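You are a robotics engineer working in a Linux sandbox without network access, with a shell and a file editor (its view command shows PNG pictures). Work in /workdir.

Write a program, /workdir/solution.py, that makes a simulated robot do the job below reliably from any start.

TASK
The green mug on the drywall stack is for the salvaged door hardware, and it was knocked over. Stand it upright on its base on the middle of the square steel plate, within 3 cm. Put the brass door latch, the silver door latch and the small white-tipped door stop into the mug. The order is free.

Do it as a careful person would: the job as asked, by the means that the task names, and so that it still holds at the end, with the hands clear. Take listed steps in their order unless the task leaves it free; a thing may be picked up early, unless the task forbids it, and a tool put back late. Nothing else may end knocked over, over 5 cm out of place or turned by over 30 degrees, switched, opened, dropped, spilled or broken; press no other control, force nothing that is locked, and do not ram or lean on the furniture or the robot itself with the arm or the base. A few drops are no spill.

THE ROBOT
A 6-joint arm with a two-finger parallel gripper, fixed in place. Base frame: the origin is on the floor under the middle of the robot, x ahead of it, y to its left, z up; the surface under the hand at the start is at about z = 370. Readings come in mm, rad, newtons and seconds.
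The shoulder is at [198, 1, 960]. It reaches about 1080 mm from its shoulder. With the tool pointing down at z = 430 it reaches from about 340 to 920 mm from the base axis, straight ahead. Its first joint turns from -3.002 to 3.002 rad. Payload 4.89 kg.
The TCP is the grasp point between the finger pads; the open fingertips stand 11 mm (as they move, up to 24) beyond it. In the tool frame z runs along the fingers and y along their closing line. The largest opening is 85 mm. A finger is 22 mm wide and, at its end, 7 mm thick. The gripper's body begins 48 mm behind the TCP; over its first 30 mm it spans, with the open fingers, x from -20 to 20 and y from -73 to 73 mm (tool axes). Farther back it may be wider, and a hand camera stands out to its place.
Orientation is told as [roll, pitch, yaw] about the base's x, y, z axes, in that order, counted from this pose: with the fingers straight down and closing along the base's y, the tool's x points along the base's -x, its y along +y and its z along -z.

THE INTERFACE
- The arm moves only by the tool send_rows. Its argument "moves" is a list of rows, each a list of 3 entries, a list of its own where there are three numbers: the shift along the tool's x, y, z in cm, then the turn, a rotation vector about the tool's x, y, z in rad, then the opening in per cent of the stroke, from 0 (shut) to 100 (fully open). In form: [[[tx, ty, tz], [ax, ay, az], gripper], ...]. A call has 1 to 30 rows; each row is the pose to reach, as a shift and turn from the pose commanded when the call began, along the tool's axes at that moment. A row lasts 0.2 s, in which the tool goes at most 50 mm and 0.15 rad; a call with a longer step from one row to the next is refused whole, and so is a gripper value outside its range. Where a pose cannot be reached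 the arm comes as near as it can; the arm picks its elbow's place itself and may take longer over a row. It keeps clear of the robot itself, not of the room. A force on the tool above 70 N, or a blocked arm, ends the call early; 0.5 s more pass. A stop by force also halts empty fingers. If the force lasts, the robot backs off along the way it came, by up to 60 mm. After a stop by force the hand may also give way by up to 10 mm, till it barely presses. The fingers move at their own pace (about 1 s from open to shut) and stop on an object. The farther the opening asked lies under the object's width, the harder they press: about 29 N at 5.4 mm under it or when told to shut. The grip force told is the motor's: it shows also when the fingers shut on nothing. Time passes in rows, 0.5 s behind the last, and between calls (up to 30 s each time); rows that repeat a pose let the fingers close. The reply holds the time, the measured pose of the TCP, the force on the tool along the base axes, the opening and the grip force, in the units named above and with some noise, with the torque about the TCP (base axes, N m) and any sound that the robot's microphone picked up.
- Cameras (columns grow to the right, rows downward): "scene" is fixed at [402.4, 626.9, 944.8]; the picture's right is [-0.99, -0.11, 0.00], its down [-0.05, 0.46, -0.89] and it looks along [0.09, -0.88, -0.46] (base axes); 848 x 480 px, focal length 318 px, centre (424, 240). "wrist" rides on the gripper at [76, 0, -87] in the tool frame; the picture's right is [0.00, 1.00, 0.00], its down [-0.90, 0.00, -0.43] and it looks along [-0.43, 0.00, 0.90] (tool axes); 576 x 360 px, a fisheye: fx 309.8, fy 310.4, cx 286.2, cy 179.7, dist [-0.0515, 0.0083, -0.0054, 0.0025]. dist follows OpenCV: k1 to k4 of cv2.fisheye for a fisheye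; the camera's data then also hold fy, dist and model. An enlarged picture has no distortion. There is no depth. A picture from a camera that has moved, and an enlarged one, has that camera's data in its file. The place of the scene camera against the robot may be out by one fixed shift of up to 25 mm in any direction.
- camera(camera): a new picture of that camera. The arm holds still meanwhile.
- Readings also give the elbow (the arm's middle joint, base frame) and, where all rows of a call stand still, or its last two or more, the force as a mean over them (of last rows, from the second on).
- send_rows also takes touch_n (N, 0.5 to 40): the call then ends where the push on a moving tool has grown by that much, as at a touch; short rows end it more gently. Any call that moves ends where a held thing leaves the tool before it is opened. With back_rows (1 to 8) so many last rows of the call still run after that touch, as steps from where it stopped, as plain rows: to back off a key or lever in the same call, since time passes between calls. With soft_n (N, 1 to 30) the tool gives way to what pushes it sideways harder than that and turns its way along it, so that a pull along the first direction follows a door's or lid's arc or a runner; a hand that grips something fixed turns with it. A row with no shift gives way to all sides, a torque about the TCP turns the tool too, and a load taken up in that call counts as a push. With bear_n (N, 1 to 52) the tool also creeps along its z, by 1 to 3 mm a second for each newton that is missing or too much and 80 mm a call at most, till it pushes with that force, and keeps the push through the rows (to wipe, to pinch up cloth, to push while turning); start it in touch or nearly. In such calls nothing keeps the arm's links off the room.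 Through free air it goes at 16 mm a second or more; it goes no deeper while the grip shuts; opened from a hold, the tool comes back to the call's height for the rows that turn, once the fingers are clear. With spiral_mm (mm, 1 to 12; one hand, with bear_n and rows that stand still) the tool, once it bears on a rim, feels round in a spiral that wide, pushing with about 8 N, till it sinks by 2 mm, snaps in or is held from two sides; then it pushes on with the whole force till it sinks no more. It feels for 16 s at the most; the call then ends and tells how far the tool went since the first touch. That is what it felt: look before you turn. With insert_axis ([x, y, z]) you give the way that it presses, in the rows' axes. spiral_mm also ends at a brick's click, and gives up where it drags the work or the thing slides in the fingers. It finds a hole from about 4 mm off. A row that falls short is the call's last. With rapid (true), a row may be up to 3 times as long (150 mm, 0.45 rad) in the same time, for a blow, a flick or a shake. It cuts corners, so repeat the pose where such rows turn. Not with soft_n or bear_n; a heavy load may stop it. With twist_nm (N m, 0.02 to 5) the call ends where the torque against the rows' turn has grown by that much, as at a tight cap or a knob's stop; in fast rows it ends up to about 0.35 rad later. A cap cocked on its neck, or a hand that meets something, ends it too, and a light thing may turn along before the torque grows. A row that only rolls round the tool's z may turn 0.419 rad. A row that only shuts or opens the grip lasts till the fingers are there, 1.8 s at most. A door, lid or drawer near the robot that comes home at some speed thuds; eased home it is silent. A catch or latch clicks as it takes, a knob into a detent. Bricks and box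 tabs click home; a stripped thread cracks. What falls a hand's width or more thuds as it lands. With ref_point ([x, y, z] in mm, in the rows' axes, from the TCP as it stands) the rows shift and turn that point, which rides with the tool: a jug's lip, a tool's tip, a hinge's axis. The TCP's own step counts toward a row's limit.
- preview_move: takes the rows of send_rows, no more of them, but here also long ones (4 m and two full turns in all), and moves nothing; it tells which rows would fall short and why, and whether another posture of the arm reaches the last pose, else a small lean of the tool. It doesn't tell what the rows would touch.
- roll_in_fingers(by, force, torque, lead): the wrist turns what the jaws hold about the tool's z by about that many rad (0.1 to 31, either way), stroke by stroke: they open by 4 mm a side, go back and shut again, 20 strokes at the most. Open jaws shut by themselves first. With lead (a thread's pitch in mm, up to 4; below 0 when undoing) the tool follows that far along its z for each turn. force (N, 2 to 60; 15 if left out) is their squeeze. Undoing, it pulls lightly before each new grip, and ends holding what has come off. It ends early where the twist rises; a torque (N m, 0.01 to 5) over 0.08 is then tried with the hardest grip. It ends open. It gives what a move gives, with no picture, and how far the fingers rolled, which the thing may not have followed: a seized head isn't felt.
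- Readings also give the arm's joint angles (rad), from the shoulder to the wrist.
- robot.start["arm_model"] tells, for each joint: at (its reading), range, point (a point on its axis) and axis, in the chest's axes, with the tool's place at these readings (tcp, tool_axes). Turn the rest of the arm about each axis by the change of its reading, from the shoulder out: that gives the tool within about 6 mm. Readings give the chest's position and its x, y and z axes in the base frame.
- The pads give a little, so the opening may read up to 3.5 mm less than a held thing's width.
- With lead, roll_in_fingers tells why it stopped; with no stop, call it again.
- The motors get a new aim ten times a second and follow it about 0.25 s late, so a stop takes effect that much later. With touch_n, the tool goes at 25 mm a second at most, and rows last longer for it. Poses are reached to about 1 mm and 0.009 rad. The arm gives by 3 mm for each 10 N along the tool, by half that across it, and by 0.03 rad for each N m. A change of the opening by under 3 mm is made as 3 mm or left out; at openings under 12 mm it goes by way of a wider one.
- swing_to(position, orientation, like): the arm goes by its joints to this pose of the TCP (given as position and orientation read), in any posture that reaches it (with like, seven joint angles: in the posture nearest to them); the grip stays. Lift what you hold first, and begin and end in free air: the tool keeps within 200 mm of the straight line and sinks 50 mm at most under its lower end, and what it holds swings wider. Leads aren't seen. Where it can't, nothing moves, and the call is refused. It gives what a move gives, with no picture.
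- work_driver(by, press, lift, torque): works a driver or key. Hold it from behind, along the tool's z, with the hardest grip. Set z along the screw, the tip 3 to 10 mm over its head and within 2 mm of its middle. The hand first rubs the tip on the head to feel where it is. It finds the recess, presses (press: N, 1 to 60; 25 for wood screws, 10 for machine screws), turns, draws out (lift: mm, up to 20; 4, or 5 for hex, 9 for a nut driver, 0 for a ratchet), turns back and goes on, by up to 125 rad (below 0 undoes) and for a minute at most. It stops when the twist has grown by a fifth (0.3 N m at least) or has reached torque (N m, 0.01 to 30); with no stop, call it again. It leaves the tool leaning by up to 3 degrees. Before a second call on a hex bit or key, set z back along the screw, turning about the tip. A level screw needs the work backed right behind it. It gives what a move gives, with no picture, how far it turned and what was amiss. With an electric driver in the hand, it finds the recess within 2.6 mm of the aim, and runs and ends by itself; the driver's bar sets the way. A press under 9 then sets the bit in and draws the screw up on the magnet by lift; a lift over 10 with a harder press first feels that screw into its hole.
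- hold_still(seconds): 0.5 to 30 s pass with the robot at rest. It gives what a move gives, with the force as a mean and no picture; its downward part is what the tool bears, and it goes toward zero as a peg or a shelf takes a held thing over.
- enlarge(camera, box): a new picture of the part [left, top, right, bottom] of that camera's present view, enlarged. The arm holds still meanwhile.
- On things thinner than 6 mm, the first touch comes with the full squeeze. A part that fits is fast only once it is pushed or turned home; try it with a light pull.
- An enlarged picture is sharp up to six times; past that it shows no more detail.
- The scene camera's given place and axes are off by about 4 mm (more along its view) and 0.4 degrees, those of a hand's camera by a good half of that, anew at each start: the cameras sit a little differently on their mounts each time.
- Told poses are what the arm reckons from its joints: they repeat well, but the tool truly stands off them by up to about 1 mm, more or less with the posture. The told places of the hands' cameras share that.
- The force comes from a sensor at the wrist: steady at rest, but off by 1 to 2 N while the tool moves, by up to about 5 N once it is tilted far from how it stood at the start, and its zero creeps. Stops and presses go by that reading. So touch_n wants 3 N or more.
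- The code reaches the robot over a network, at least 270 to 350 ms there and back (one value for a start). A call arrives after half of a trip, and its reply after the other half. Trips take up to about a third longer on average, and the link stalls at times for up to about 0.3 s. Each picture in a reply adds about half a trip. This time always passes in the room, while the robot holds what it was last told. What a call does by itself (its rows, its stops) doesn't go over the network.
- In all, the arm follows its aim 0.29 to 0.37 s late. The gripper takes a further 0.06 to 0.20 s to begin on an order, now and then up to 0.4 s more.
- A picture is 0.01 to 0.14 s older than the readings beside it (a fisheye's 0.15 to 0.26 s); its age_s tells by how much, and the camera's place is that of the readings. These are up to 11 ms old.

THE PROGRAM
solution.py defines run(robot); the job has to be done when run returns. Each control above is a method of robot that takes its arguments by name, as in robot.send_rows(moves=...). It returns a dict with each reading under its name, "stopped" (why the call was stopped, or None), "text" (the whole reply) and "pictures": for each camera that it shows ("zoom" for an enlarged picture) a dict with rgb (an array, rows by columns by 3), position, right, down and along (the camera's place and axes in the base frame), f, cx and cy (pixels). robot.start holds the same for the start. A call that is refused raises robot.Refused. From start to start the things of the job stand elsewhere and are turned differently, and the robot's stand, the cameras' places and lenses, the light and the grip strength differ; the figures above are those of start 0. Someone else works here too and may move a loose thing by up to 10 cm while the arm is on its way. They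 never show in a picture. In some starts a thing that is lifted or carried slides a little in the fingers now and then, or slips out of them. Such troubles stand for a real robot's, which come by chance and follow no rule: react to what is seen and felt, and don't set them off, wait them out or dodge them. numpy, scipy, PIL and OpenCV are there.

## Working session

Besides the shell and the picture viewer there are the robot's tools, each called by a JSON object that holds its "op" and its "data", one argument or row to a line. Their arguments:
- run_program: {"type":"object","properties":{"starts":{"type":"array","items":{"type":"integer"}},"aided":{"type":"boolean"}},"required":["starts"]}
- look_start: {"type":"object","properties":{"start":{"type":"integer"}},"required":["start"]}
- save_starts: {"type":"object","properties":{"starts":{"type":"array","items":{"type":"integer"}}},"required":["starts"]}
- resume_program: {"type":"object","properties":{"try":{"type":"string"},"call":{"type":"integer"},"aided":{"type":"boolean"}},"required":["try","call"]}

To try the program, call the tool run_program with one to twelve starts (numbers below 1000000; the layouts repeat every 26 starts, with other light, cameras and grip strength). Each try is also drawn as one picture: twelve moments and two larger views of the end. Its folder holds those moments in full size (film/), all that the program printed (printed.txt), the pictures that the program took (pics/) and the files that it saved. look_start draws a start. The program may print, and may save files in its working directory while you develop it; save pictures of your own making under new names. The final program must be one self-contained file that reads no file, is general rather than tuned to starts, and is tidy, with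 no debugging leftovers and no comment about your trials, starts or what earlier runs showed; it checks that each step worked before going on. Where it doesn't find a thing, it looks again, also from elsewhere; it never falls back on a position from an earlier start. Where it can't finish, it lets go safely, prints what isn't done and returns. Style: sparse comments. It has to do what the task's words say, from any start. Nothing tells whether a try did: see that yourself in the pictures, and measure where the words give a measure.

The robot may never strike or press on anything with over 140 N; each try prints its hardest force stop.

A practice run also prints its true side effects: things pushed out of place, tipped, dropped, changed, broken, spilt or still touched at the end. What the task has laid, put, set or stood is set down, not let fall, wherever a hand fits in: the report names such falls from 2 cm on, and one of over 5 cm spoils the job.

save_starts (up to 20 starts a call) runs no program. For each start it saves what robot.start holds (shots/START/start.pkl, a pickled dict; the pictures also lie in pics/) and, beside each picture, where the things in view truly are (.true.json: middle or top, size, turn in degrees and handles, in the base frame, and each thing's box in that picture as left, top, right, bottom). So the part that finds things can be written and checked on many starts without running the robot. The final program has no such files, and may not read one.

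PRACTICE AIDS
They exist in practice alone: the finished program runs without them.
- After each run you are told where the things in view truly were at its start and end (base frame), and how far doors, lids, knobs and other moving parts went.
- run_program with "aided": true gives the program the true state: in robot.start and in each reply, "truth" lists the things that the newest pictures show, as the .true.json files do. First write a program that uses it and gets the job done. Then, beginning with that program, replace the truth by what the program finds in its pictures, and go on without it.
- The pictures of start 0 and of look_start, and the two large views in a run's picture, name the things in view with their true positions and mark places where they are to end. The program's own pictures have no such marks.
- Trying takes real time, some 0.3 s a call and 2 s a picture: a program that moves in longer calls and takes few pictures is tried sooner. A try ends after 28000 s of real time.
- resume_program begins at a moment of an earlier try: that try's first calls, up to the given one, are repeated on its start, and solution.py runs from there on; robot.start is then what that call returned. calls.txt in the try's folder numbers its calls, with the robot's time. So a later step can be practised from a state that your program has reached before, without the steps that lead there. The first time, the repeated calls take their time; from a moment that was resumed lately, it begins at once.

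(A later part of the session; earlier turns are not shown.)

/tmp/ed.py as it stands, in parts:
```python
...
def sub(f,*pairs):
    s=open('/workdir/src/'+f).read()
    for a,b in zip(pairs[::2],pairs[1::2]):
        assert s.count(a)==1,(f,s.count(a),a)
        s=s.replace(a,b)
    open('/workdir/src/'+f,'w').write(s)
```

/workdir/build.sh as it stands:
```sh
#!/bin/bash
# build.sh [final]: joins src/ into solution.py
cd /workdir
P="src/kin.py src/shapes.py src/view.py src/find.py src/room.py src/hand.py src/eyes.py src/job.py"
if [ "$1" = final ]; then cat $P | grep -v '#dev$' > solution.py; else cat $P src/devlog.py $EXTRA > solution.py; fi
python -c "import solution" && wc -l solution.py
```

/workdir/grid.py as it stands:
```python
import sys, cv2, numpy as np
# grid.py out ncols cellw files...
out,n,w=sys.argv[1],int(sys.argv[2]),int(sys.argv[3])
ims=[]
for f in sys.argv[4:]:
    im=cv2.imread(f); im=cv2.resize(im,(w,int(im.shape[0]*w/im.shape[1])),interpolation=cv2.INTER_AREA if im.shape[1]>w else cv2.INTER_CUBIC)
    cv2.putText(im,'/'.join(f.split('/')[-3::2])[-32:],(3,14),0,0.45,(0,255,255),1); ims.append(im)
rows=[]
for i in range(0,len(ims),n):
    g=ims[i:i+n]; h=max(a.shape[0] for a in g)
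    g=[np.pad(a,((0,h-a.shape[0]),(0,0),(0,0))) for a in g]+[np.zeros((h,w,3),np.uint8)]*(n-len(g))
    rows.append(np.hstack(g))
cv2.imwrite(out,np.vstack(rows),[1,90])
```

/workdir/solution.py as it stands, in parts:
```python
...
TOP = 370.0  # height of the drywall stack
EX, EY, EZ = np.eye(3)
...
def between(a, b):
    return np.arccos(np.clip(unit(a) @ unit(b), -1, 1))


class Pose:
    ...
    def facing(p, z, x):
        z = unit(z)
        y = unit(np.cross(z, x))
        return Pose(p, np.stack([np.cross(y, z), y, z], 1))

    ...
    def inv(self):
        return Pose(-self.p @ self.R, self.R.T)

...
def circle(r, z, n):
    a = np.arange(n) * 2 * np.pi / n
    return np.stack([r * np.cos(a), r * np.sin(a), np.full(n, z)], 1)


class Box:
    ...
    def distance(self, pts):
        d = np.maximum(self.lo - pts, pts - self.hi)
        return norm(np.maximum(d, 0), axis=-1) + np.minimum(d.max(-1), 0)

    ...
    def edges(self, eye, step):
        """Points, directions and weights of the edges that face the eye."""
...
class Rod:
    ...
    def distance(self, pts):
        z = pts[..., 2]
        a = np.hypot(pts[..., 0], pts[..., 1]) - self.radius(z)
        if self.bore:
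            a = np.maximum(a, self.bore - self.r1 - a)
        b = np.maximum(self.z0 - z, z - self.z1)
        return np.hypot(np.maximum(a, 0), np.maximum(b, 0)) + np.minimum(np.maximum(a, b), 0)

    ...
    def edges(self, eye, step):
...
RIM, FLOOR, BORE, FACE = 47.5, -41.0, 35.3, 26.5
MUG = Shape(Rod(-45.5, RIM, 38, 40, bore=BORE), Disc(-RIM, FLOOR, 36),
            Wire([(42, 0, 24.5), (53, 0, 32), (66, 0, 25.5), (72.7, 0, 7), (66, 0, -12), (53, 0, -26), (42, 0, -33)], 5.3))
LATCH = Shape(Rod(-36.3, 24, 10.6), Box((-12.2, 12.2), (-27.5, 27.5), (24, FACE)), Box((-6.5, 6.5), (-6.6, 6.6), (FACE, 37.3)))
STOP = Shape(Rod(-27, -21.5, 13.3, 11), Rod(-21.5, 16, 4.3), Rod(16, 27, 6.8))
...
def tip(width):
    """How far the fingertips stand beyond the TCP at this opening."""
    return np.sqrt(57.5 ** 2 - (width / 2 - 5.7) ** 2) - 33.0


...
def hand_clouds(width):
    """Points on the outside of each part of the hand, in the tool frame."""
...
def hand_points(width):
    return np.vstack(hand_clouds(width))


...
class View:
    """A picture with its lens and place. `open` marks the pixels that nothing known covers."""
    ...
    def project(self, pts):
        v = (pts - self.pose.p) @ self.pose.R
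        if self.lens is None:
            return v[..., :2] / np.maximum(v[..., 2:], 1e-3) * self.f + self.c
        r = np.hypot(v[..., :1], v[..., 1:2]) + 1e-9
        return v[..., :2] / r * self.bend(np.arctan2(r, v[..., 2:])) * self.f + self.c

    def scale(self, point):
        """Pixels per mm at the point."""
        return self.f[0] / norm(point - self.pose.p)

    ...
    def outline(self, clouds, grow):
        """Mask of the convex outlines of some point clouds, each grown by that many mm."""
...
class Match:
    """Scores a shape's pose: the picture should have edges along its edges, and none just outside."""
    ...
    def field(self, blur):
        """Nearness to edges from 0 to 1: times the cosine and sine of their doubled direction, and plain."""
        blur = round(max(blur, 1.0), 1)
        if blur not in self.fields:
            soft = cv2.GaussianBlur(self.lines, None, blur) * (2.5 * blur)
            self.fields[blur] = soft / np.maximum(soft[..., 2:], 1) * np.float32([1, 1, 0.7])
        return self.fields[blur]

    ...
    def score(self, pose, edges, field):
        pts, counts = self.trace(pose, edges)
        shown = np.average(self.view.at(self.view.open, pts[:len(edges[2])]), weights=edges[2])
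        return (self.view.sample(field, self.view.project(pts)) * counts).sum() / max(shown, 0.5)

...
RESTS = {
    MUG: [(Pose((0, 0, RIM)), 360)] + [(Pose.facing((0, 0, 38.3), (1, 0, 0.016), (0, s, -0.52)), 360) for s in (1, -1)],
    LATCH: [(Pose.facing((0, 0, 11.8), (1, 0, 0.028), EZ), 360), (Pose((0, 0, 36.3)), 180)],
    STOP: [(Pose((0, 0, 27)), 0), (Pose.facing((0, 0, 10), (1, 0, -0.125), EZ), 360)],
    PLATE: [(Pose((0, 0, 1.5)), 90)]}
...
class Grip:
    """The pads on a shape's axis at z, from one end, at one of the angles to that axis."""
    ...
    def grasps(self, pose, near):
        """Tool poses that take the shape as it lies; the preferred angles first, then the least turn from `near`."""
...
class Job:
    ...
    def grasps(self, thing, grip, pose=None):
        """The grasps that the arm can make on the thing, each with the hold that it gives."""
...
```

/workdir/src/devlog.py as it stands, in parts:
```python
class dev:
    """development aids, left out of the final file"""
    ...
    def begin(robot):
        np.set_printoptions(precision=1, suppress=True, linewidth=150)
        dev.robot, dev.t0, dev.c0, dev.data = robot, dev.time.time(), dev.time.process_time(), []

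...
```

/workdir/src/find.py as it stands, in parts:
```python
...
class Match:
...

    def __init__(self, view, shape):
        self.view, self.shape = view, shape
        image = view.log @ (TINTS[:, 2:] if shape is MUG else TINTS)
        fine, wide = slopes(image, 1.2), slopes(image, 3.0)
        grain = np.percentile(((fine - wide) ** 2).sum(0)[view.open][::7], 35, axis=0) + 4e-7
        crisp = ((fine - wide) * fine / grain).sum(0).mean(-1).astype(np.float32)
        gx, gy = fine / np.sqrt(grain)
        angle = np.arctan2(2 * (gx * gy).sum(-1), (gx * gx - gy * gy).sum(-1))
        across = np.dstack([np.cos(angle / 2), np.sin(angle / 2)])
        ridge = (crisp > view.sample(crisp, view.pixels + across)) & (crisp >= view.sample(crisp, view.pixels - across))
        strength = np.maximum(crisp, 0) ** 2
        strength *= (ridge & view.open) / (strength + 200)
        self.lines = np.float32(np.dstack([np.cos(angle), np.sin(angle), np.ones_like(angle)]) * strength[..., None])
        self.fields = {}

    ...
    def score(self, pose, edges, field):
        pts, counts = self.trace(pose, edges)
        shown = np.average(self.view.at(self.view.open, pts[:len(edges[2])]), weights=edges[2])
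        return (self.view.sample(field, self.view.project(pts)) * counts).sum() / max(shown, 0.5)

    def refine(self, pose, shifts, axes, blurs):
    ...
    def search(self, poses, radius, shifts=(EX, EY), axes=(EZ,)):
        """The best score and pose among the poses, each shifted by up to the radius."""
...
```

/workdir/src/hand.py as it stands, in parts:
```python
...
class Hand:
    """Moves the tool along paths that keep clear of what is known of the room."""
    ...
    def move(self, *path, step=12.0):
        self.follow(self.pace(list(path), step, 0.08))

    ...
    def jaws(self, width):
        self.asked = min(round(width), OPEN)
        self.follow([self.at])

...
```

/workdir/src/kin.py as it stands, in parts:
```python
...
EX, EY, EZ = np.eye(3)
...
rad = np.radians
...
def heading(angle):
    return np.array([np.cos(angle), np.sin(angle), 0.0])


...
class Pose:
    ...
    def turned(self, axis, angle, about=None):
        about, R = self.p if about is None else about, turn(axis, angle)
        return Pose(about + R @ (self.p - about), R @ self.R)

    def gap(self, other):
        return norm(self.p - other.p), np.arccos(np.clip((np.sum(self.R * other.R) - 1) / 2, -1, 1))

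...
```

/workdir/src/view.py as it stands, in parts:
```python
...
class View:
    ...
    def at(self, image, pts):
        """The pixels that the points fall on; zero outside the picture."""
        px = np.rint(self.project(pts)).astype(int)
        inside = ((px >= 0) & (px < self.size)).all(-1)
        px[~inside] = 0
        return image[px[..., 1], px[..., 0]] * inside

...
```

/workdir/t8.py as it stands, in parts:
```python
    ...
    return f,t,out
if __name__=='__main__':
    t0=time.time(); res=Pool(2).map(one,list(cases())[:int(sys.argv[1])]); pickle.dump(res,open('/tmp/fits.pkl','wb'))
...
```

View /workdir/runs/016_start1/film.png

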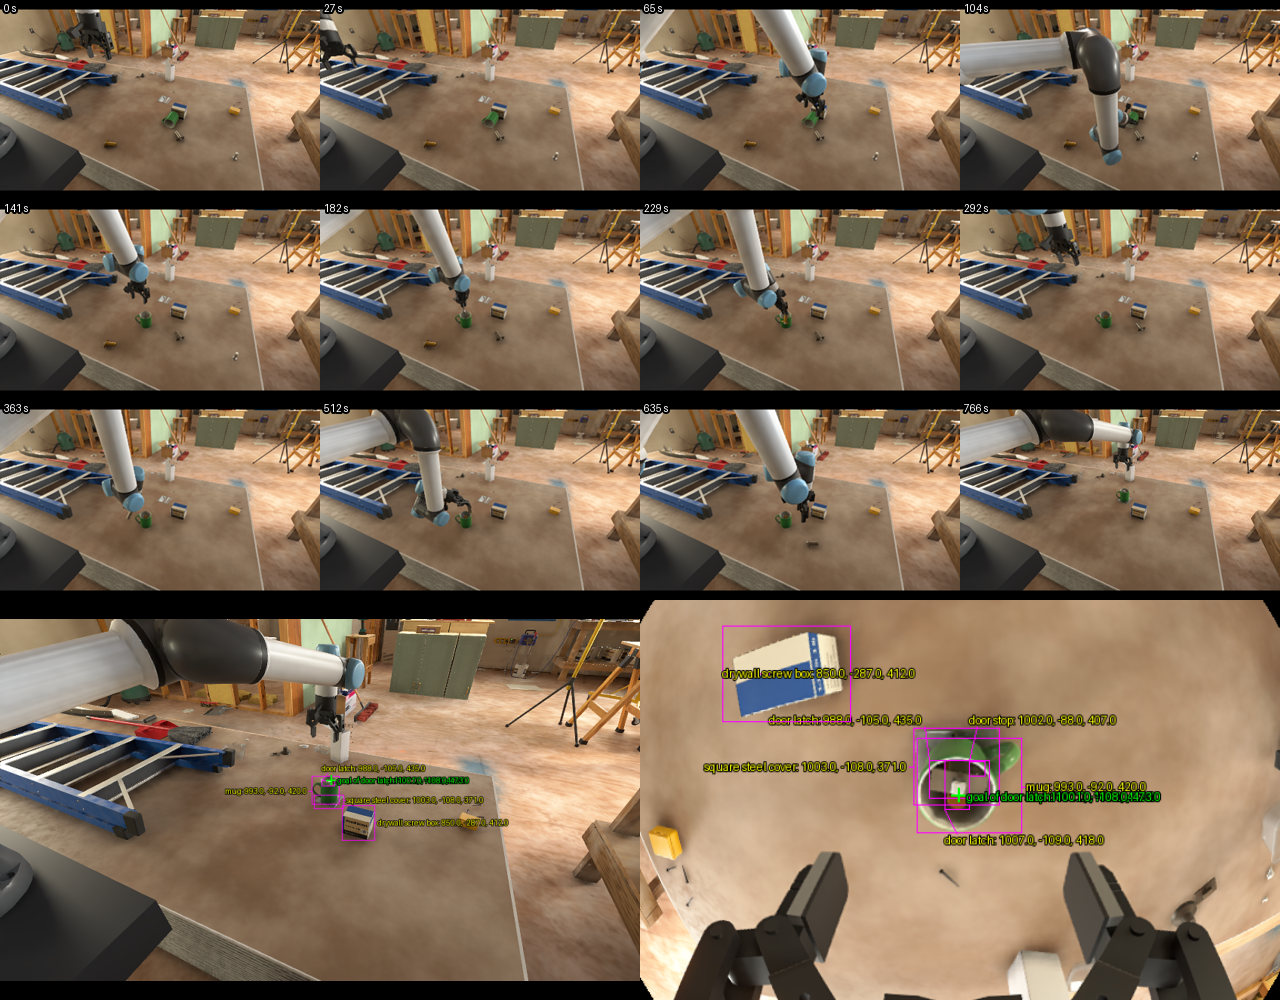

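```bash
cd /workdir; R=runs/016_start1; python3 grid.py pics/g.jpg 4 400 $R/fit010.jpg $R/fit016.jpg $R/fit021.jpg $R/fit022.jpg $R/fit032.jpg $R/fit034.jpg $R/fit036.jpg $R/fit042.jpg $R/fit059.jpg $R/fit060.jpg $R/fit064.jpg $R/fit067.jpg; ls -ld --time-style=full-iso runs/* | awk '{print $6,$7,$9}' | cut -c1-19,30- | tail -42
```

```text
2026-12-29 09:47:39 runs/002_start1
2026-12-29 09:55:49 runs/004_start0
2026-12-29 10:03:06 runs/005_start9
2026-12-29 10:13:08 runs/006_start24
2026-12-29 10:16:53 runs/007_start24
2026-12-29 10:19:47 runs/008_start24
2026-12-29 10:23:53 runs/008_start50
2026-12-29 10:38:28 runs/010_start52
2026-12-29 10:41:40 runs/011_start53
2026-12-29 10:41:44 runs/011_start54
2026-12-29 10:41:16 runs/011_start55
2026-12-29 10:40:47 runs/011_start56
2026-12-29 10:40:46 runs/011_start57
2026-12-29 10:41:18 runs/011_start59
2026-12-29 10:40:50 runs/011_start60
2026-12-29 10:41:44 runs/011_start61
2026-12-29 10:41:12 runs/011_start64
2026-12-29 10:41:15 runs/011_start66
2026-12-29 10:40:54 runs/011_start67
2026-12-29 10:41:44 runs/011_start68
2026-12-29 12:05:06 runs/013_start0
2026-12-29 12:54:10 runs/014_start0
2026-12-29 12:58:17 runs/015_start1
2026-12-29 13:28:00 runs/016_start1
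```

View /workdir/pics/g.jpg

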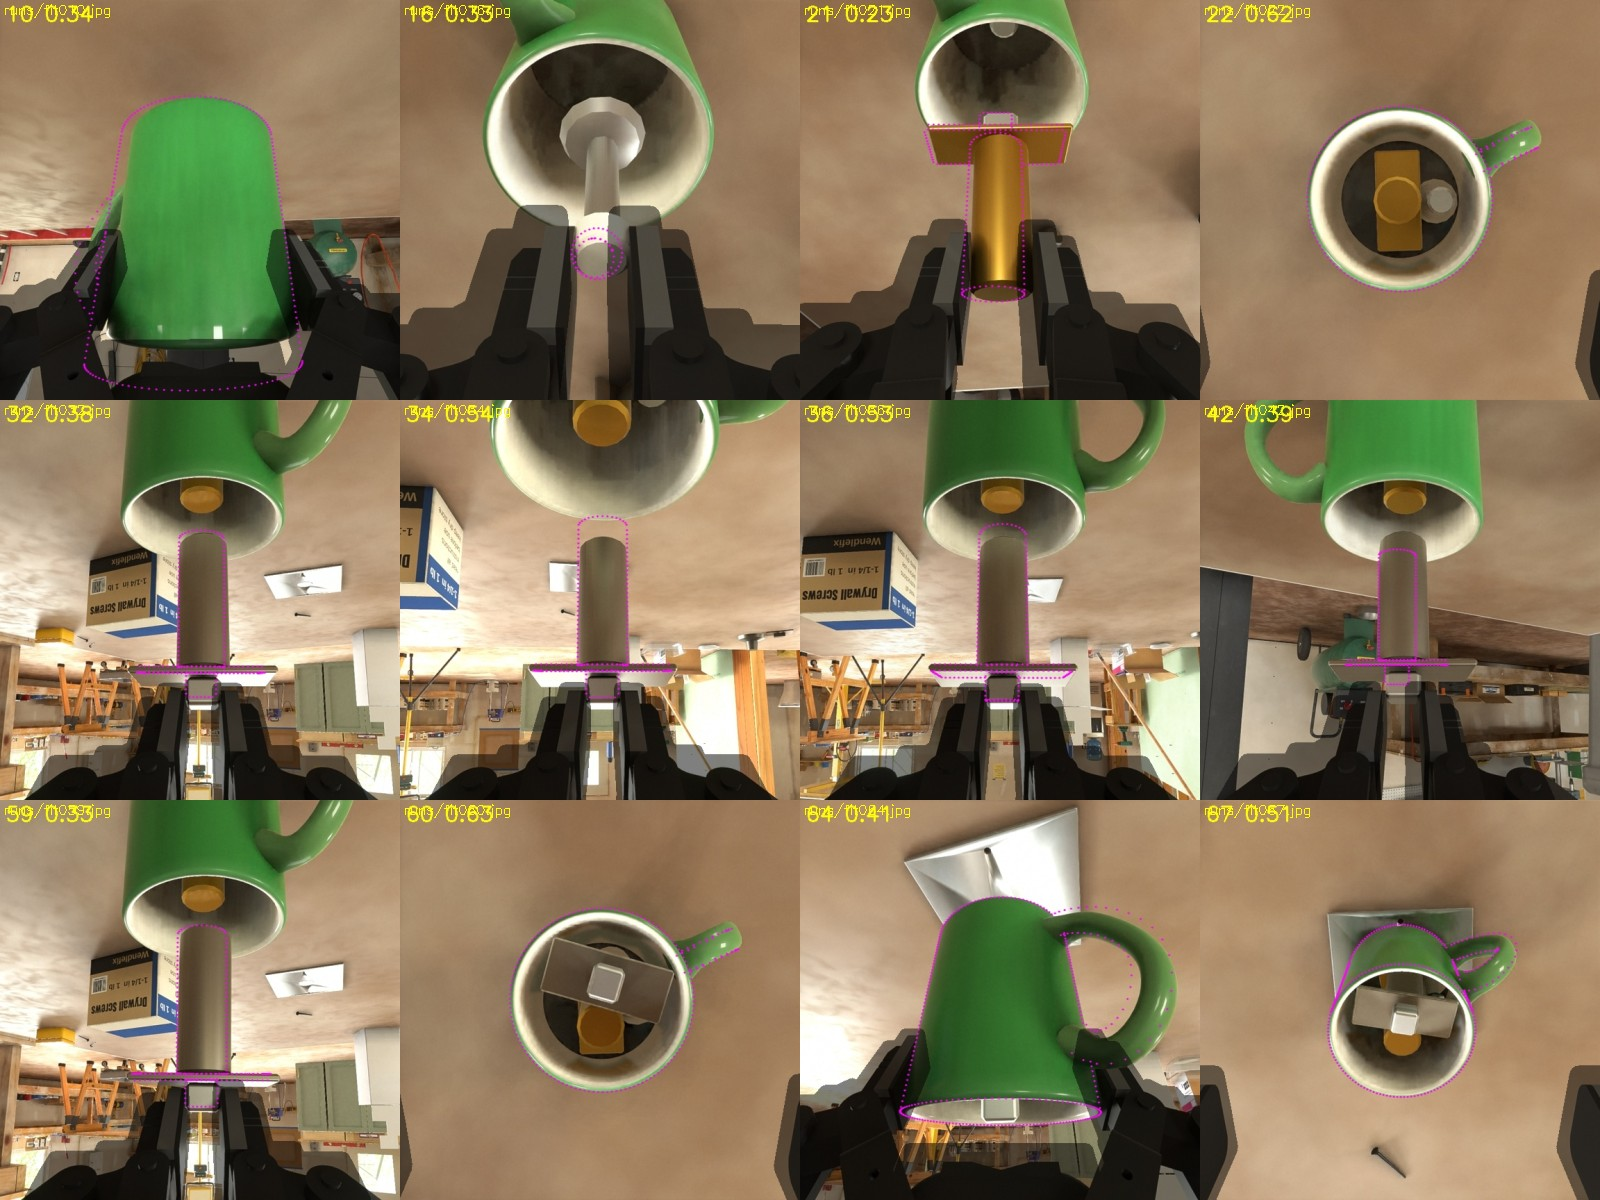

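```bash
cd /workdir; ls runs/014_start0 runs/015_start1 | head -30; tail -5 runs/014_start0/printed.txt | cut -c1-200; tail -5 runs/015_start1/printed.txt | cut -c1-200; head -30 runs/016_start1/calls.txt | cut -c1-160
```

```text
runs/014_start0:
calls.txt
film
film.png
printed.txt
solution.py

runs/015_start1:
calls.txt
film
film.png
pics
printed.txt
probe.pkl
solution.py
joints allow a turn about the tool's z of: [4.363, -1.571]
chest position: [0.0, 0.2, 959.7]
chest axes: [[1.0, 0.0, 0.0], [0.0, 1.0, 0.0], [0.0, 0.0, 1.0]]
dict_keys(['stopped', 'text', 'time', 'position', 'orientation', 'ft_force', 'moment', 'width', 'grasp_force', 'joint angles', 'elbow', 'out of reach, approached as far as the arm can', "joints allow 
[ 386.1 -277.2  494.4] [ 0.  -0.4 -0.9] [-0.9 -0.4  0.1]
{'stopped': None, 'text': "would fall short: row 25 (row 25: the arm would meet the robot's body; short by 15.0 mm and 0.0 rad; no clear posture reaches the last pose from here; it does with the tool 
{'stopped': None, 'text': "would fall short: row 23, 24, 25, 26, 27 (row 23: the arm would meet the robot's body; short by 15.0 mm and 0.017 rad; no clear posture reaches the last pose from here; it d
{'stopped': None, 'text': "would fall short: row 21, 22, 23, 24, 25, 26, 27, 28 (row 21: the arm would meet the robot's body; short by 8.0 mm and 0.0 rad; no clear posture reaches the last pose from h
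{'stopped': None, 'text': "would fall short: row 23 (row 23: the arm would meet the robot's body; short by 18.0 mm and 0.035 rad; no clear posture reaches the last pose from here; it does with the too
1 0.4 s preview_move
2 4.8 s send_rows
3 5.1 s camera
4 5.7 s preview_move
5 8.5 s send_rows
6 8.8 s camera
7 9.4 s preview_move
8 12.1 s send_rows
9 12.5 s camera
10 13.0 s preview_move
11 15.8 s send_rows
12 16.2 s camera
13 16.7 s preview_move
14 19.5 s send_rows
15 19.9 s camera
16 20.4 s preview_move
17 23.2 s send_rows
18 23.5 s camera
19 24.1 s preview_move
20 26.9 s send_rows
21 27.2 s camera
22 27.8 s preview_move
23 30.5 s send_rows
24 30.9 s camera
25 31.6 s preview_move
26 36.7 s send_rows
27 37.1 s enlarge
28 42.5 s preview_move
29 45.9 s send_rows
30 46.2 s camera
```

```bash
cd /workdir; awk '$2>228 && $2<265' runs/016_start1/calls.txt; cat src/x1.py; cat ed.py
```

```text
112 229.0 s send_rows
113 229.3 s enlarge
114 230.3 s preview_move
115 235.1 s send_rows
116 235.4 s enlarge
117 237.5 s send_rows
118 244.4 s send_rows
119 251.2 s send_rows
120 253.1 s send_rows
121 256.5 s send_rows
122 256.9 s preview_move
123 261.5 s send_rows
124 261.8 s enlarge
125 262.6 s preview_move


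def run(robot):
    import pickle
    dev.begin(robot)
    arm = Arm(robot.start); room = Room(arm, []); h = Hand(robot, arm, room)
    rng = np.random.default_rng(1); out = []
    def preview(poses):
        steps = [h.at.inv() @ p for p in poses]
        return robot.preview_move(moves=[[(s.p / 10).tolist(), Rot.from_matrix(s.R).as_rotvec().tolist(), 100] for s in steps])
    home = arm.pose_at(np.array([660, 0, 600.]), [0, 1.57, 0])
    h.travel(home)
    for k in range(260):
        az, z = rng.uniform(-1.3, 1.3), rng.uniform(400, 750) if k % 4 else rng.uniform(750, 950)
        w = np.array([rng.uniform(-1.0, 0.3), 1.57 + rng.uniform(-0.8, 0.8), rng.uniform(-2.8, 2.8) * (k % 2)])
        far = arm.pose_at(arm.base * [1, 1, 0] + 700 * heading(az) + z * EZ, w)
        if arm.slack(far) < 0.03: continue
        a = arm.wrist_angles(h.at)
        lead = [arm.pose_at(arm.base * [1, 1, 0] + (600 + 100 * t) * heading(az * t) + (600 + (z - 600) * t) * EZ, a + (w - a) * t) for t in np.linspace(0.2, 1, 5)]
        ray = [arm.pose_at(arm.base * [1, 1, 0] + r * heading(az) + z * EZ, w) for r in np.arange(620, 240, -15)][:25]
        ray = [p for p in ray if arm.slack(p) > 0.02]
        if not ray or min(arm.slack(p) for p in lead) < 0.02: continue
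        r = preview(lead + ray)
        if k < 4: print(r)
        out.append(([(p.p, p.R) for p in lead + ray], r['text']))
    pickle.dump(out, open('probe.pkl', 'wb'))
import sys
def sub(f,*pairs):
    s=open('/workdir/src/'+f).read()
    for a,b in zip(pairs[::2],pairs[1::2]):
        assert s.count(a)==1,(f,s.count(a),a)
        s=s.replace(a,b)
    open('/workdir/src/'+f,'w').write(s)
```

```bash
cd /workdir; cat > src/x2.py <<'EOF'


def run(robot):
    dev.begin(robot)
    class A: pass
    h = Hand(robot, None, None)
    def show(tag):
        r = robot.camera(camera="wrist")
        print(tag, h.at.p, h.width, [(t["name"][:10], t["centre"], t["yaw"], t["tilt"]) for t in r["truth"] if t["name"][:4] in ("door", "mug")])
    print(list(robot.start.keys()))
    h.asked = 0
    show("held")
    h.jaws(h.width + 5)
    show("open")
    robot.hold_still(seconds=2)
    show("wait")
    for k in range(4):
        h.move(h.at + -5 * h.at.z, step=7.0)
        show("back")
    h.move(h.at + -30 * h.at.z + 10 * EZ, step=7.0)
    show("clear")
EOF
EXTRA=src/x2.py ./build.sh
```

```text
1299 solution.py
```

{"op": "resume_program", "data": {
  "try": "016_start1",
  "call": 119,
  "aided": true
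}}

```text
start 1: the program ran to its end; ended at 270 s after 15 calls; force stops 0; side effects: none; picture: runs/017_start1/film.png
truly, at the start (base frame, mm): mug middle [748.0, -249.0, 401.0], turned 88.0 degrees; square steel cover middle [1003.0, -108.0, 371.0], turned 86.0 degrees; door stop middle [627.0, -682.0, 397.0], turned 44.0 degrees; door latch middle [421.0, 16.0, 382.0], turned 107.0 degrees; door latch middle [647.0, -349.0, 382.0], turned -134.0 degrees
truly, at the end (base frame, mm): mug middle [656.0, -88.0, 417.0], turned 107.0 degrees; square steel cover middle [1003.0, -108.0, 371.0], turned 86.0 degrees; door latch middle [661.0, -106.0, 414.0], turned -64.0 degrees; door latch middle [647.0, -349.0, 382.0], turned -134.0 degrees; drywall screw box middle [850.0, -287.0, 412.0], turned 90.0 degrees
truly, parts that move: carton flap turns from 88 (shut) to 0 (open) degrees: 0 at the start, 0 to 0 on the way, 0 at the end; bit case lid turns from 0 (shut) to 120 (open) degrees: -0 at the start, -0 to -0 on the way, -0 at the end
['stopped', 'text', 'time', 'position', 'orientation', 'ft_force', 'moment', 'width', 'grasp_force', 'joint angles', 'elbow', "joints allow a turn about the tool's z of", 'chest position', 'chest axes', 'stopped in row 29', 'truth', 'pictures', 'arm_model']
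held [ 660.6 -109.2  460.6] 22 [('mug', [656.0, -88.0, 417.0], 107.0, 0), ('door stop', [665.0, -85.0, 404.0], -44.0, 0), ('door latch', [660.0, -114.0, 415.0], 80.0, 78), ('door latch', [647.0, -349.0, 382.0], -134.0, 1)]
open [ 660.6 -109.2  460.6] 27 [('mug', [656.0, -88.0, 417.0], 107.0, 0), ('door stop', [665.0, -85.0, 404.0], -44.0, 0), ('door latch', [661.0, -106.0, 414.0], 81.0, 90), ('door latch', [647.0, -349.0, 382.0], -134.0, 1)]
wait [ 660.6 -109.2  460.6] 27 [('mug', [656.0, -88.0, 417.0], 107.0, 0), ('door stop', [665.0, -85.0, 404.0], -44.0, 0), ('door latch', [661.0, -106.0, 414.0], -64.0, 90), ('door latch', [647.0, -349.0, 382.0], -134.0, 1)]
back [ 660.9 -107.9  464.7] 27 [('mug', [656.0, -88.0, 417.0], 107.0, 0), ('door stop', [665.0, -85.0, 404.0], -44.0, 0), ('door latch', [661.0, -106.0, 414.0], -64.0, 90), ('door latch', [647.0, -349.0, 382.0], -134.0, 1)]
back [ 661.5 -106.   469.7] 27 [('mug', [656.0, -88.0, 417.0], 107.0, 0), ('door stop', [665.0, -85.0, 404.0], -44.0, 0), ('door latch', [661.0, -106.0, 414.0], -64.0, 90), ('door latch', [647.0, -349.0, 382.0], -134.0, 1)]
back [ 661.6 -104.5  474.4] 27 [('mug', [656.0, -88.0, 417.0], 107.0, 0), ('door stop', [665.0, -85.0, 404.0], -44.0, 0), ('door latch', [661.0, -106.0, 414.0], -64.0, 90), ('door latch', [647.0, -349.0, 382.0], -134.0, 1)]
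back [ 661.9 -103.1  478.5] 27 [('mug', [656.0, -88.0, 417.0], 107.0, 0), ('door stop', [665.0, -85.0, 404.0], -44.0, 0), ('door latch', [661.0, -106.0, 414.0], -64.0, 90), ('door latch', [647.0, -349.0, 382.0], -134.0, 1)]
clear [663.8 -92.1 517.1] 27 [('mug', [656.0, -88.0, 417.0], 107.0, 0), ('door stop', [665.0, -85.0, 404.0], -44.0, 0), ('door latch', [661.0, -106.0, 414.0], -64.0, 90), ('door latch', [647.0, -349.0, 382.0], -134.0, 1)]
```

```bash
cd /workdir; cat > src/x2.py <<'EOF'


def run(robot):
    dev.begin(robot)
    h = Hand(robot, None, None)
    def show(tag):
        r = robot.camera(camera="wrist")
        print(tag, h.at.p, h.width, [(t["name"][:10], t["centre"], t["yaw"], t["tilt"]) for t in r["truth"] if t["name"][:4] in ("door", "mug")][:3])
    h.asked = 0
    foot = np.array([661.3, -106.0, 378.0])
    h.move(h.at + 2.5 * EZ)
    show("held")
    axis = np.cross(EZ, heading(rad(-100)))
    h.move(h.at.turned(axis, rad(1.5), foot) + -1 * EZ)
    h.move(h.at, h.at)
    show("leaned")
    h.jaws(h.width + 5)
    show("open")
    h.move(h.at + -15 * h.at.z, h.at + -50 * h.at.z + 10 * EZ, step=7.0)
    show("clear")
EOF
EXTRA=src/x2.py ./build.sh
```

```text
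1298 solution.py
```

{"op": "resume_program", "data": {
  "try": "016_start1",
  "call": 119,
  "aided": true
}}

```text
start 1: the program ran to its end; ended at 264 s after 9 calls; force stops 0; side effects: none; picture: runs/018_start1/film.png
truly, at the start (base frame, mm): mug middle [748.0, -249.0, 401.0], turned 88.0 degrees; square steel cover middle [1003.0, -108.0, 371.0], turned 86.0 degrees; door stop middle [627.0, -682.0, 397.0], turned 44.0 degrees; door latch middle [421.0, 16.0, 382.0], turned 107.0 degrees; door latch middle [647.0, -349.0, 382.0], turned -134.0 degrees
truly, at the end (base frame, mm): mug middle [656.0, -88.0, 417.0], turned 107.0 degrees; square steel cover middle [1003.0, -108.0, 371.0], turned 86.0 degrees; door latch middle [659.0, -119.0, 415.0], turned 81.0 degrees; door latch middle [647.0, -349.0, 382.0], turned -134.0 degrees; drywall screw box middle [850.0, -287.0, 412.0], turned 90.0 degrees
held [ 660.3 -109.4  462.6] 22 [('mug', [656.0, -88.0, 417.0], 107.0, 0), ('door latch', [659.0, -114.0, 417.0], 81.0, 76), ('door latch', [647.0, -349.0, 382.0], -134.0, 1)]
leaned [ 660.1 -112.3  461.2] 22 [('mug', [656.0, -88.0, 417.0], 107.0, 0), ('door latch', [659.0, -115.0, 416.0], 81.0, 75), ('door latch', [647.0, -349.0, 382.0], -134.0, 1)]
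open [ 660.1 -112.3  461.2] 27 [('mug', [656.0, -88.0, 417.0], 107.0, 0), ('door latch', [659.0, -119.0, 415.0], 81.0, 72), ('door latch', [647.0, -349.0, 382.0], -134.0, 1)]
clear [663.3 -95.5 518.6] 27 [('mug', [656.0, -88.0, 417.0], 107.0, 0), ('door latch', [659.0, -119.0, 415.0], 81.0, 72), ('door latch', [647.0, -349.0, 382.0], -134.0, 1)]
```

```bash
cd /workdir; ./build.sh; cat > t20.py <<'EOF'
from solution import *
np.set_printoptions(precision=1, suppress=True)
pose = RESTS[LATCH][0][0] + [600, 0, TOP]
mug = Pose((0, 0, 0))
for z in (-27, -24):
  for angle in (35, 42):
    for aside in (0, -3, -5, -7, 3, 5):
        g = Grip(LATCH, -1, z, 22, 5, (angle,), flips=[1], aside=aside)
        grasp = next(g.grasps(pose, Pose()))
        hold = grasp.inv() @ pose
        back = g.stem(hold).inv()
        out = []
        for lean in (14, 16, 17, 18):
            best = []
            for side in (1, -1):
                stem = Pose.facing((0.5, 0, FLOOR + 2), EZ + np.tan(rad(lean)) * EX, side * EX)
                tool = stem @ back
                best.append([MUG.distance(tool(hand_points(w))).min() for w in (22, 26)])
            out.append(max(best))
        print(z, angle, aside, hold(g.anchor), 'tip', round(tip(22), 1), np.array(out).tolist().__repr__() if 0 else np.array(out).ravel())
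EOF
python3 t20.py
```

```text
1278 solution.py
-27 35 0 [-3.   0.  21.3] tip 24.3 [ 3.1  1.6  1.6  0.1  0.7 -0.7 -0.1 -1.5]
-27 35 -3 [-4.   0.  20.3] tip 24.3 [ 2.9  1.9  2.   0.5  1.2 -0.3  0.4 -1. ]
-27 35 -5 [-5.   0.  19.3] tip 24.3 [ 1.8  1.2  2.3  0.9  1.6  0.1  0.8 -0.6]
-27 35 -7 [-7.   0.  19.3] tip 24.3 [0.8 0.5 2.1 1.  2.7 1.3 2.1 0.6]
-27 35 3 [-3.   0.  21.3] tip 24.3 [ 3.1  1.6  1.6  0.1  0.7 -0.7 -0.1 -1.5]
-27 35 5 [-3.   0.  21.3] tip 24.3 [ 3.1  1.6  1.6  0.1  0.7 -0.7 -0.1 -1.5]
-27 42 0 [-3.   0.  21.3] tip 24.3 [ 0.7  0.1  2.   0.6  1.3 -0.2  0.4 -1. ]
-27 42 -3 [-4.   0.  20.3] tip 24.3 [ 0.5 -1.2  1.7 -0.2  1.6  0.1  0.8 -0.6]
-27 42 -5 [-5.   0.  19.3] tip 24.3 [ 0.2 -1.6  1.4 -0.4  1.6  0.2  1.1 -0.3]
-27 42 -7 [-7.   0.  19.3] tip 24.3 [-0.6 -2.3  0.5 -1.1  0.8 -0.5  1.   0. ]
-27 42 3 [-3.   0.  21.3] tip 24.3 [ 0.7  0.1  2.   0.6  1.3 -0.2  0.4 -1. ]
-27 42 5 [-2.   0.  22.3] tip 24.3 [ 1.5  1.5  1.8  0.3  1.  -0.4  0.1 -1.3]
-24 35 0 [-4.   0.  19.3] tip 24.3 [ 1.6 -0.3  2.2  0.7  1.5  0.   0.7 -0.7]
-24 35 -3 [-4.   0.  19.3] tip 24.3 [ 1.6 -0.3  2.2  0.7  1.5  0.   0.7 -0.7]
-24 35 -5 [-5.   0.  19.3] tip 24.3 [ 1.2 -0.7  2.3  0.4  2.1  0.6  1.4 -0.1]
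-24 35 -7 [-7.   0.  19.3] tip 24.3 [ 0.4 -1.5  1.6 -0.3  1.9  0.3  2.1  0.7]
-24 35 3 [-3.   0.  21.3] tip 24.3 [ 1.8  0.9  2.1  0.6  1.3 -0.1  0.5 -0.9]
-24 35 5 [-2.   0.  22.3] tip 24.3 [ 2.7  1.7  1.7  0.2  0.9 -0.5  0.1 -1.3]
-24 42 0 [-4.   0.  19.3] tip 24.3 [-0.6 -1.6 -0.1 -0.9 -0.6 -0.4 -0.6 -0.4]
-24 42 -3 [-4.   0.  19.3] tip 24.3 [-0.6 -1.6 -0.1 -0.9 -0.6 -0.4 -0.6 -0.4]
-24 42 -5 [-5.   0.  19.3] tip 24.3 [-1.  -2.   0.3 -1.3 -0.3 -0.8 -0.8 -0.2]
-24 42 -7 [-7.   0.  19.3] tip 24.3 [-2.  -1.9 -0.6 -2.2 -0.1 -1.6 -0.1 -0.9]
-24 42 3 [-3.   0.  21.3] tip 24.3 [ 0.3 -1.5  1.1 -0.3  1.4  0.2  1.  -0.4]
-24 42 5 [-2.   0.  22.3] tip 24.3 [ 0.5 -1.3  1.8 -0.1  1.5  0.1  0.7 -0.7]
```

```bash
cd /workdir; cat > t21.py <<'EOF'
import pickle, sys, glob
from solution import *
np.set_printoptions(precision=1, suppress=True, linewidth=170)
SH = {'mug': MUG, 'door latch': LATCH, 'door stop': STOP}
def load(runs):
    for run in runs:
        for d in pickle.load(open(f'{run}/held.pkl', 'rb')):
            d['run'] = run
            at, hold = Pose(*d['at']), Pose(*d['hold'])
            view = View(d['pic']); view.pose = Pose(d['eye'], view.pose.R)
            view.open &= ~view.outline([at(c) for c in hand_clouds(d['width'])[:-3]], 2.0)
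            d['view'], d['A'], d['H'], d['shape'] = view, at, hold, SH[d['name']]
            yield d
def true_pose(d):
    t, old = d['truth'], d['A'] @ d['H']
    if d['shape'] is LATCH:
        # tilt: angle of the latch's own up (x in my frame) from the vertical
        angles = rad(np.arange(-90, 90, .25))
        cands = [old.turned(d['A'].y, a) for a in angles]
        cost = [min(abs(np.degrees(between(s * c.x, EZ)) - t['tilt']) for s in (1,)) + abs(a) * 2 for c, a in zip(cands, angles)]
        k = int(np.argmin(cost))
        return Pose(t['centre'], cands[k].R), np.degrees(angles[k])
    return Pose(t['centre'] - 19 * old.x * (d['shape'] is MUG), old.R), 0
def draw(d, poses, name):
    im = d['pic']['rgb'][..., :3].copy(); view = d['view']
    im = cv2.resize(im, None, fx=1.5, fy=1.5, interpolation=cv2.INTER_CUBIC)
    for pose, col in zip(poses, [(255, 0, 255), (0, 255, 255), (255, 255, 0)]):
        for p in (view.project(pose(d['shape'].edges(pose.inv()(view.pose.p), 1.5)[0])) + .5) * 1.5 - .5:
            cv2.circle(im, (int(p[0] * 16), int(p[1] * 16)), 14, col, -1, cv2.LINE_AA, 4)
    cv2.imwrite(name, im[:, :, ::-1])
if __name__ == '__main__':
    for d in load(sys.argv[1:]):
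        if d['shape'] is not LATCH or not d['truth']: continue
        tp, a = true_pose(d); old = d['A'] @ d['H']
        m = Match(d['view'], d['shape'])
        sc = [m.score(p, m.edges(p, .6), m.field(.6 * d['view'].scale(p.p))) for p in (old, tp)]
        print(d['n'], 'anchor shift', (tp(d['anchor']) - old(d['anchor'])) @ d['A'].R, 'pivot', a, np.round(sc, 2), 'old x tilt', round(np.degrees(between(old.x, EZ))), d['truth']['tilt'])
        draw(d, [tp], f"pics/h{d['n']:03d}.jpg")
EOF
python3 t21.py runs/016_start1 && python3 grid.py pics/g.jpg 2 800 pics/h021.jpg pics/h032.jpg pics/h034.jpg pics/h059.jpg
```

```text
21 anchor shift [ 0.2 -0.4 -0.1] pivot 0.0 [0.1 0. ] old x tilt 76 76
32 anchor shift [-0.  -0.5  2. ] pivot -7.0 [-0.4 -0.1] old x tilt 90 97
34 anchor shift [-0.1 -0.4  2.1] pivot -10.0 [-0.1  0.1] old x tilt 90 100
36 anchor shift [0.2 0.  2.2] pivot -10.0 [-0.2  0.2] old x tilt 90 100
38 anchor shift [1.9 0.1 3.1] pivot -7.0 [-0.3 -0. ] old x tilt 90 97
40 anchor shift [ 1.1 -0.3  3.6] pivot -6.25 [-0.5 -0.2] old x tilt 90 96
42 anchor shift [1.6 0.1 4.2] pivot -9.0 [-0.6 -0.2] old x tilt 90 99
44 anchor shift [ 3.5 -0.3  5.5] pivot -7.0 [-0.   0.2] old x tilt 90 97
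46 anchor shift [3.2 0.2 5.6] pivot -7.0 [-0.4 -0.1] old x tilt 90 97
48 anchor shift [3.4 0.1 5.8] pivot -7.0 [-0.4 -0.1] old x tilt 90 97
50 anchor shift [ 3.5 -0.2  5.1] pivot -7.0 [-0.1  0.1] old x tilt 90 97
51 anchor shift [3.5 0.3 5.5] pivot -7.499999999999999 [-0.1  0.1] old x tilt 2 9
59 anchor shift [-1.1 -0.3 -0.9] pivot -0.25 [ 0.  -0.1] old x tilt 90 90
```

View /workdir/pics/g.jpg

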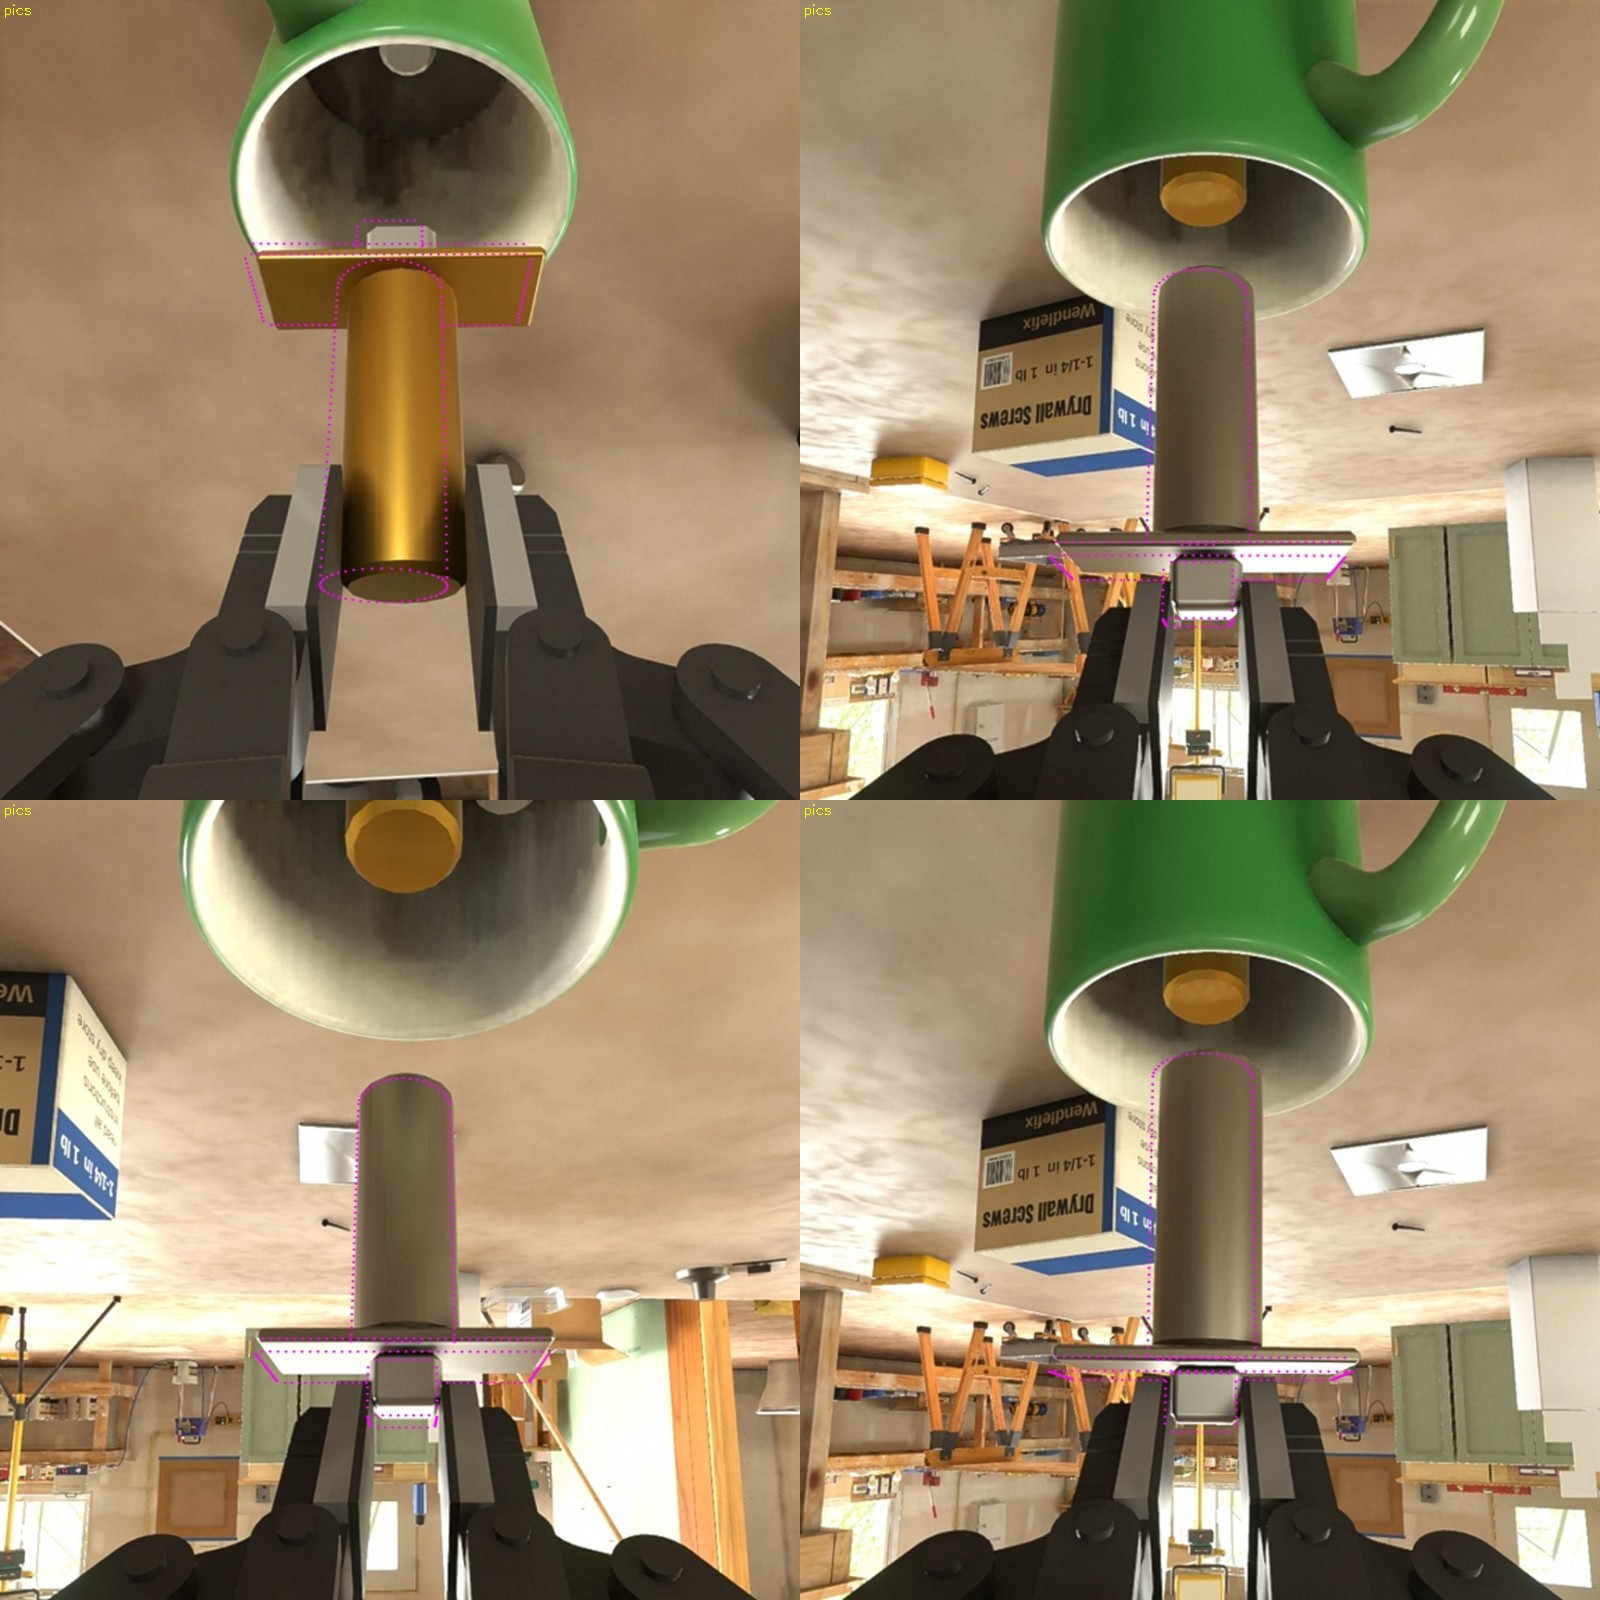

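```bash
cd /workdir; python3 - <<'EOF'
from ed import sub
sub('find.py',
'''    def __init__(self, view, shape):
        self.view, self.shape = view, shape
''','''    def __init__(self, view, shape, doubt=lambda pose: 0.0):
        self.view, self.shape, self.doubt = view, shape, doubt
''',
'''counts).sum() / max(shown, 0.5)
''','''counts).sum() / max(shown, 0.5) - self.doubt(pose)
''')
EOF
./build.sh; cat > t22.py <<'EOF'
from t21 import *
import time
def check(d, sx=12., sy=5., sa=1.5):
    at, old = d['A'], d['A'] @ d['H']
    pads = old(d['anchor'])
    def doubt(pose):
        return np.sum(((pose(d['anchor']) - pads) @ at.R / (sx, sy, sx)) ** 2) + (pose.gap(old)[1] / sa) ** 2
    poses = [old.turned(at.y, rad(a), pads) for a in range(-30, 31, 3)]
    return Match(d['view'], d['shape'], doubt).search(poses, 3, at.R.T, (at.y,))
if __name__ == '__main__':
  for d in load(sys.argv[1:]):
    if d['shape'] is not LATCH or not d['truth']: continue
    tp, a = true_pose(d); old = d['A'] @ d['H']; at = d['A']
    foot = np.array([0, 0, -36.3 if d['anchor'][2] > 0 else 37.3])
    out = []
    for sx in (12, 20, 35):
        t0 = time.time(); s, p = check(d, sx)
        out += [round(s, 2), (p(foot) - tp(foot)) @ old.R, round(np.degrees(Rot.from_matrix(p.R @ old.R.T).as_rotvec() @ at.y) - a), '|']
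    print(d['n'], 'true', (tp(foot) - old(foot)) @ old.R, a.round(), '|', *out, round(time.time() - t0, 1))
    draw(d, [p], f"pics/h{d['n']:03d}.jpg")
EOF
python3 t22.py runs/016_start1
```

```text
1278 solution.py
21 true [ 0.2 -0.4 -0. ] 0.0 | 0.46 [-1.4  2.5  0.1] 0 | 0.47 [-1.9  2.4  0.3] 1 | 0.48 [-2.   2.4  0.5] 1 | 0.4
32 true [-10.    0.5  -0.6] -7.0 | 0.32 [-0.8 -1.4 -1.2] -2 | 0.35 [-0.9 -1.4 -1.4] -1 | 0.37 [-1.  -1.4 -1.4] -1 | 0.4
34 true [-13.6   0.4  -0.1] -10.0 | 0.47 [-0.1 -0.6 -1.5] -1 | 0.51 [-0.6 -0.6 -1.7] -1 | 0.54 [-0.7 -0.6 -1.8] 0 | 0.4
36 true [-13.6  -0.   -0.4] -10.0 | 0.43 [ 0.  -0.3 -1.5] -1 | 0.48 [-0.4 -0.3 -1.7] -1 | 0.5 [-0.6 -0.3 -1.8] -1 | 0.4
38 true [-9.8 -0.1 -2.8] -7.0 | 0.29 [-0.  -0.8 -1.8] 0 | 0.42 [-0.5 -0.8 -2. ] 0 | 0.48 [-0.9 -0.8 -2.1] 0 | 0.4
40 true [-9.7  0.3 -2.6] -6.0 | 0.24 [-0.2 -1.5 -1.2] -2 | 0.34 [-0.7 -1.5 -1.4] -1 | 0.38 [-0.9 -1.5 -1.5] -1 | 0.4
42 true [-13.2  -0.1  -2.9] -9.0 | -0.2 [ 0.5 -2.9 -0.6] -1 | -0.1 [ 0.  -2.8 -0.8] -1 | -0.06 [ 0.3 -2.7 -1.1] 3 | 0.4
44 true [-10.8   0.3  -5.5] -7.0 | 0.1 [-2.5 -0.3  2.3] -5 | 0.2 [-5.  -0.3  1.4] -8 | 0.48 [-0.4 -0.4 -2. ] 0 | 0.4
46 true [-11.   -0.2  -5.4] -7.0 | -0.11 [ 3.8 -1.4 -1.2] 0 | 0.11 [ 1.1 -1.5 -1.3] -1 | 0.2 [ 0.5 -1.5 -1.3] -1 | 0.4
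48 true [-11.1  -0.1  -5.7] -7.0 | -0.26 [-12.6  -2.4   5.1] -13 | -0.03 [ 4.6 -3.  -0.8] 3 | 0.08 [-0.3 -3.  -1.2] 2 | 0.4
50 true [-10.5   0.2  -5.3] -7.0 | 0.16 [12.4 -0.8  7.7] 10 | 0.38 [ 1.5 -0.8 -2.1] -1 | 0.49 [ 1.7 -0.8 -2.1] -1 | 0.4
51 true [-11.4  -0.3  -5.4] -7.0 | 0.2 [ 2.6 -1.3 -1.8] 1 | 0.47 [ 0.3 -1.3 -2. ] 0 | 0.58 [-0.8 -1.3 -2.1] 0 | 0.4
59 true [-0.2  0.3  1.4] -0.0 | 0.36 [-1.5 -1.3 -1.7] -1 | 0.36 [-1.3 -1.4 -1.6] -1 | 0.36 [-1.2 -1.4 -1.6] -1 | 0.4
```

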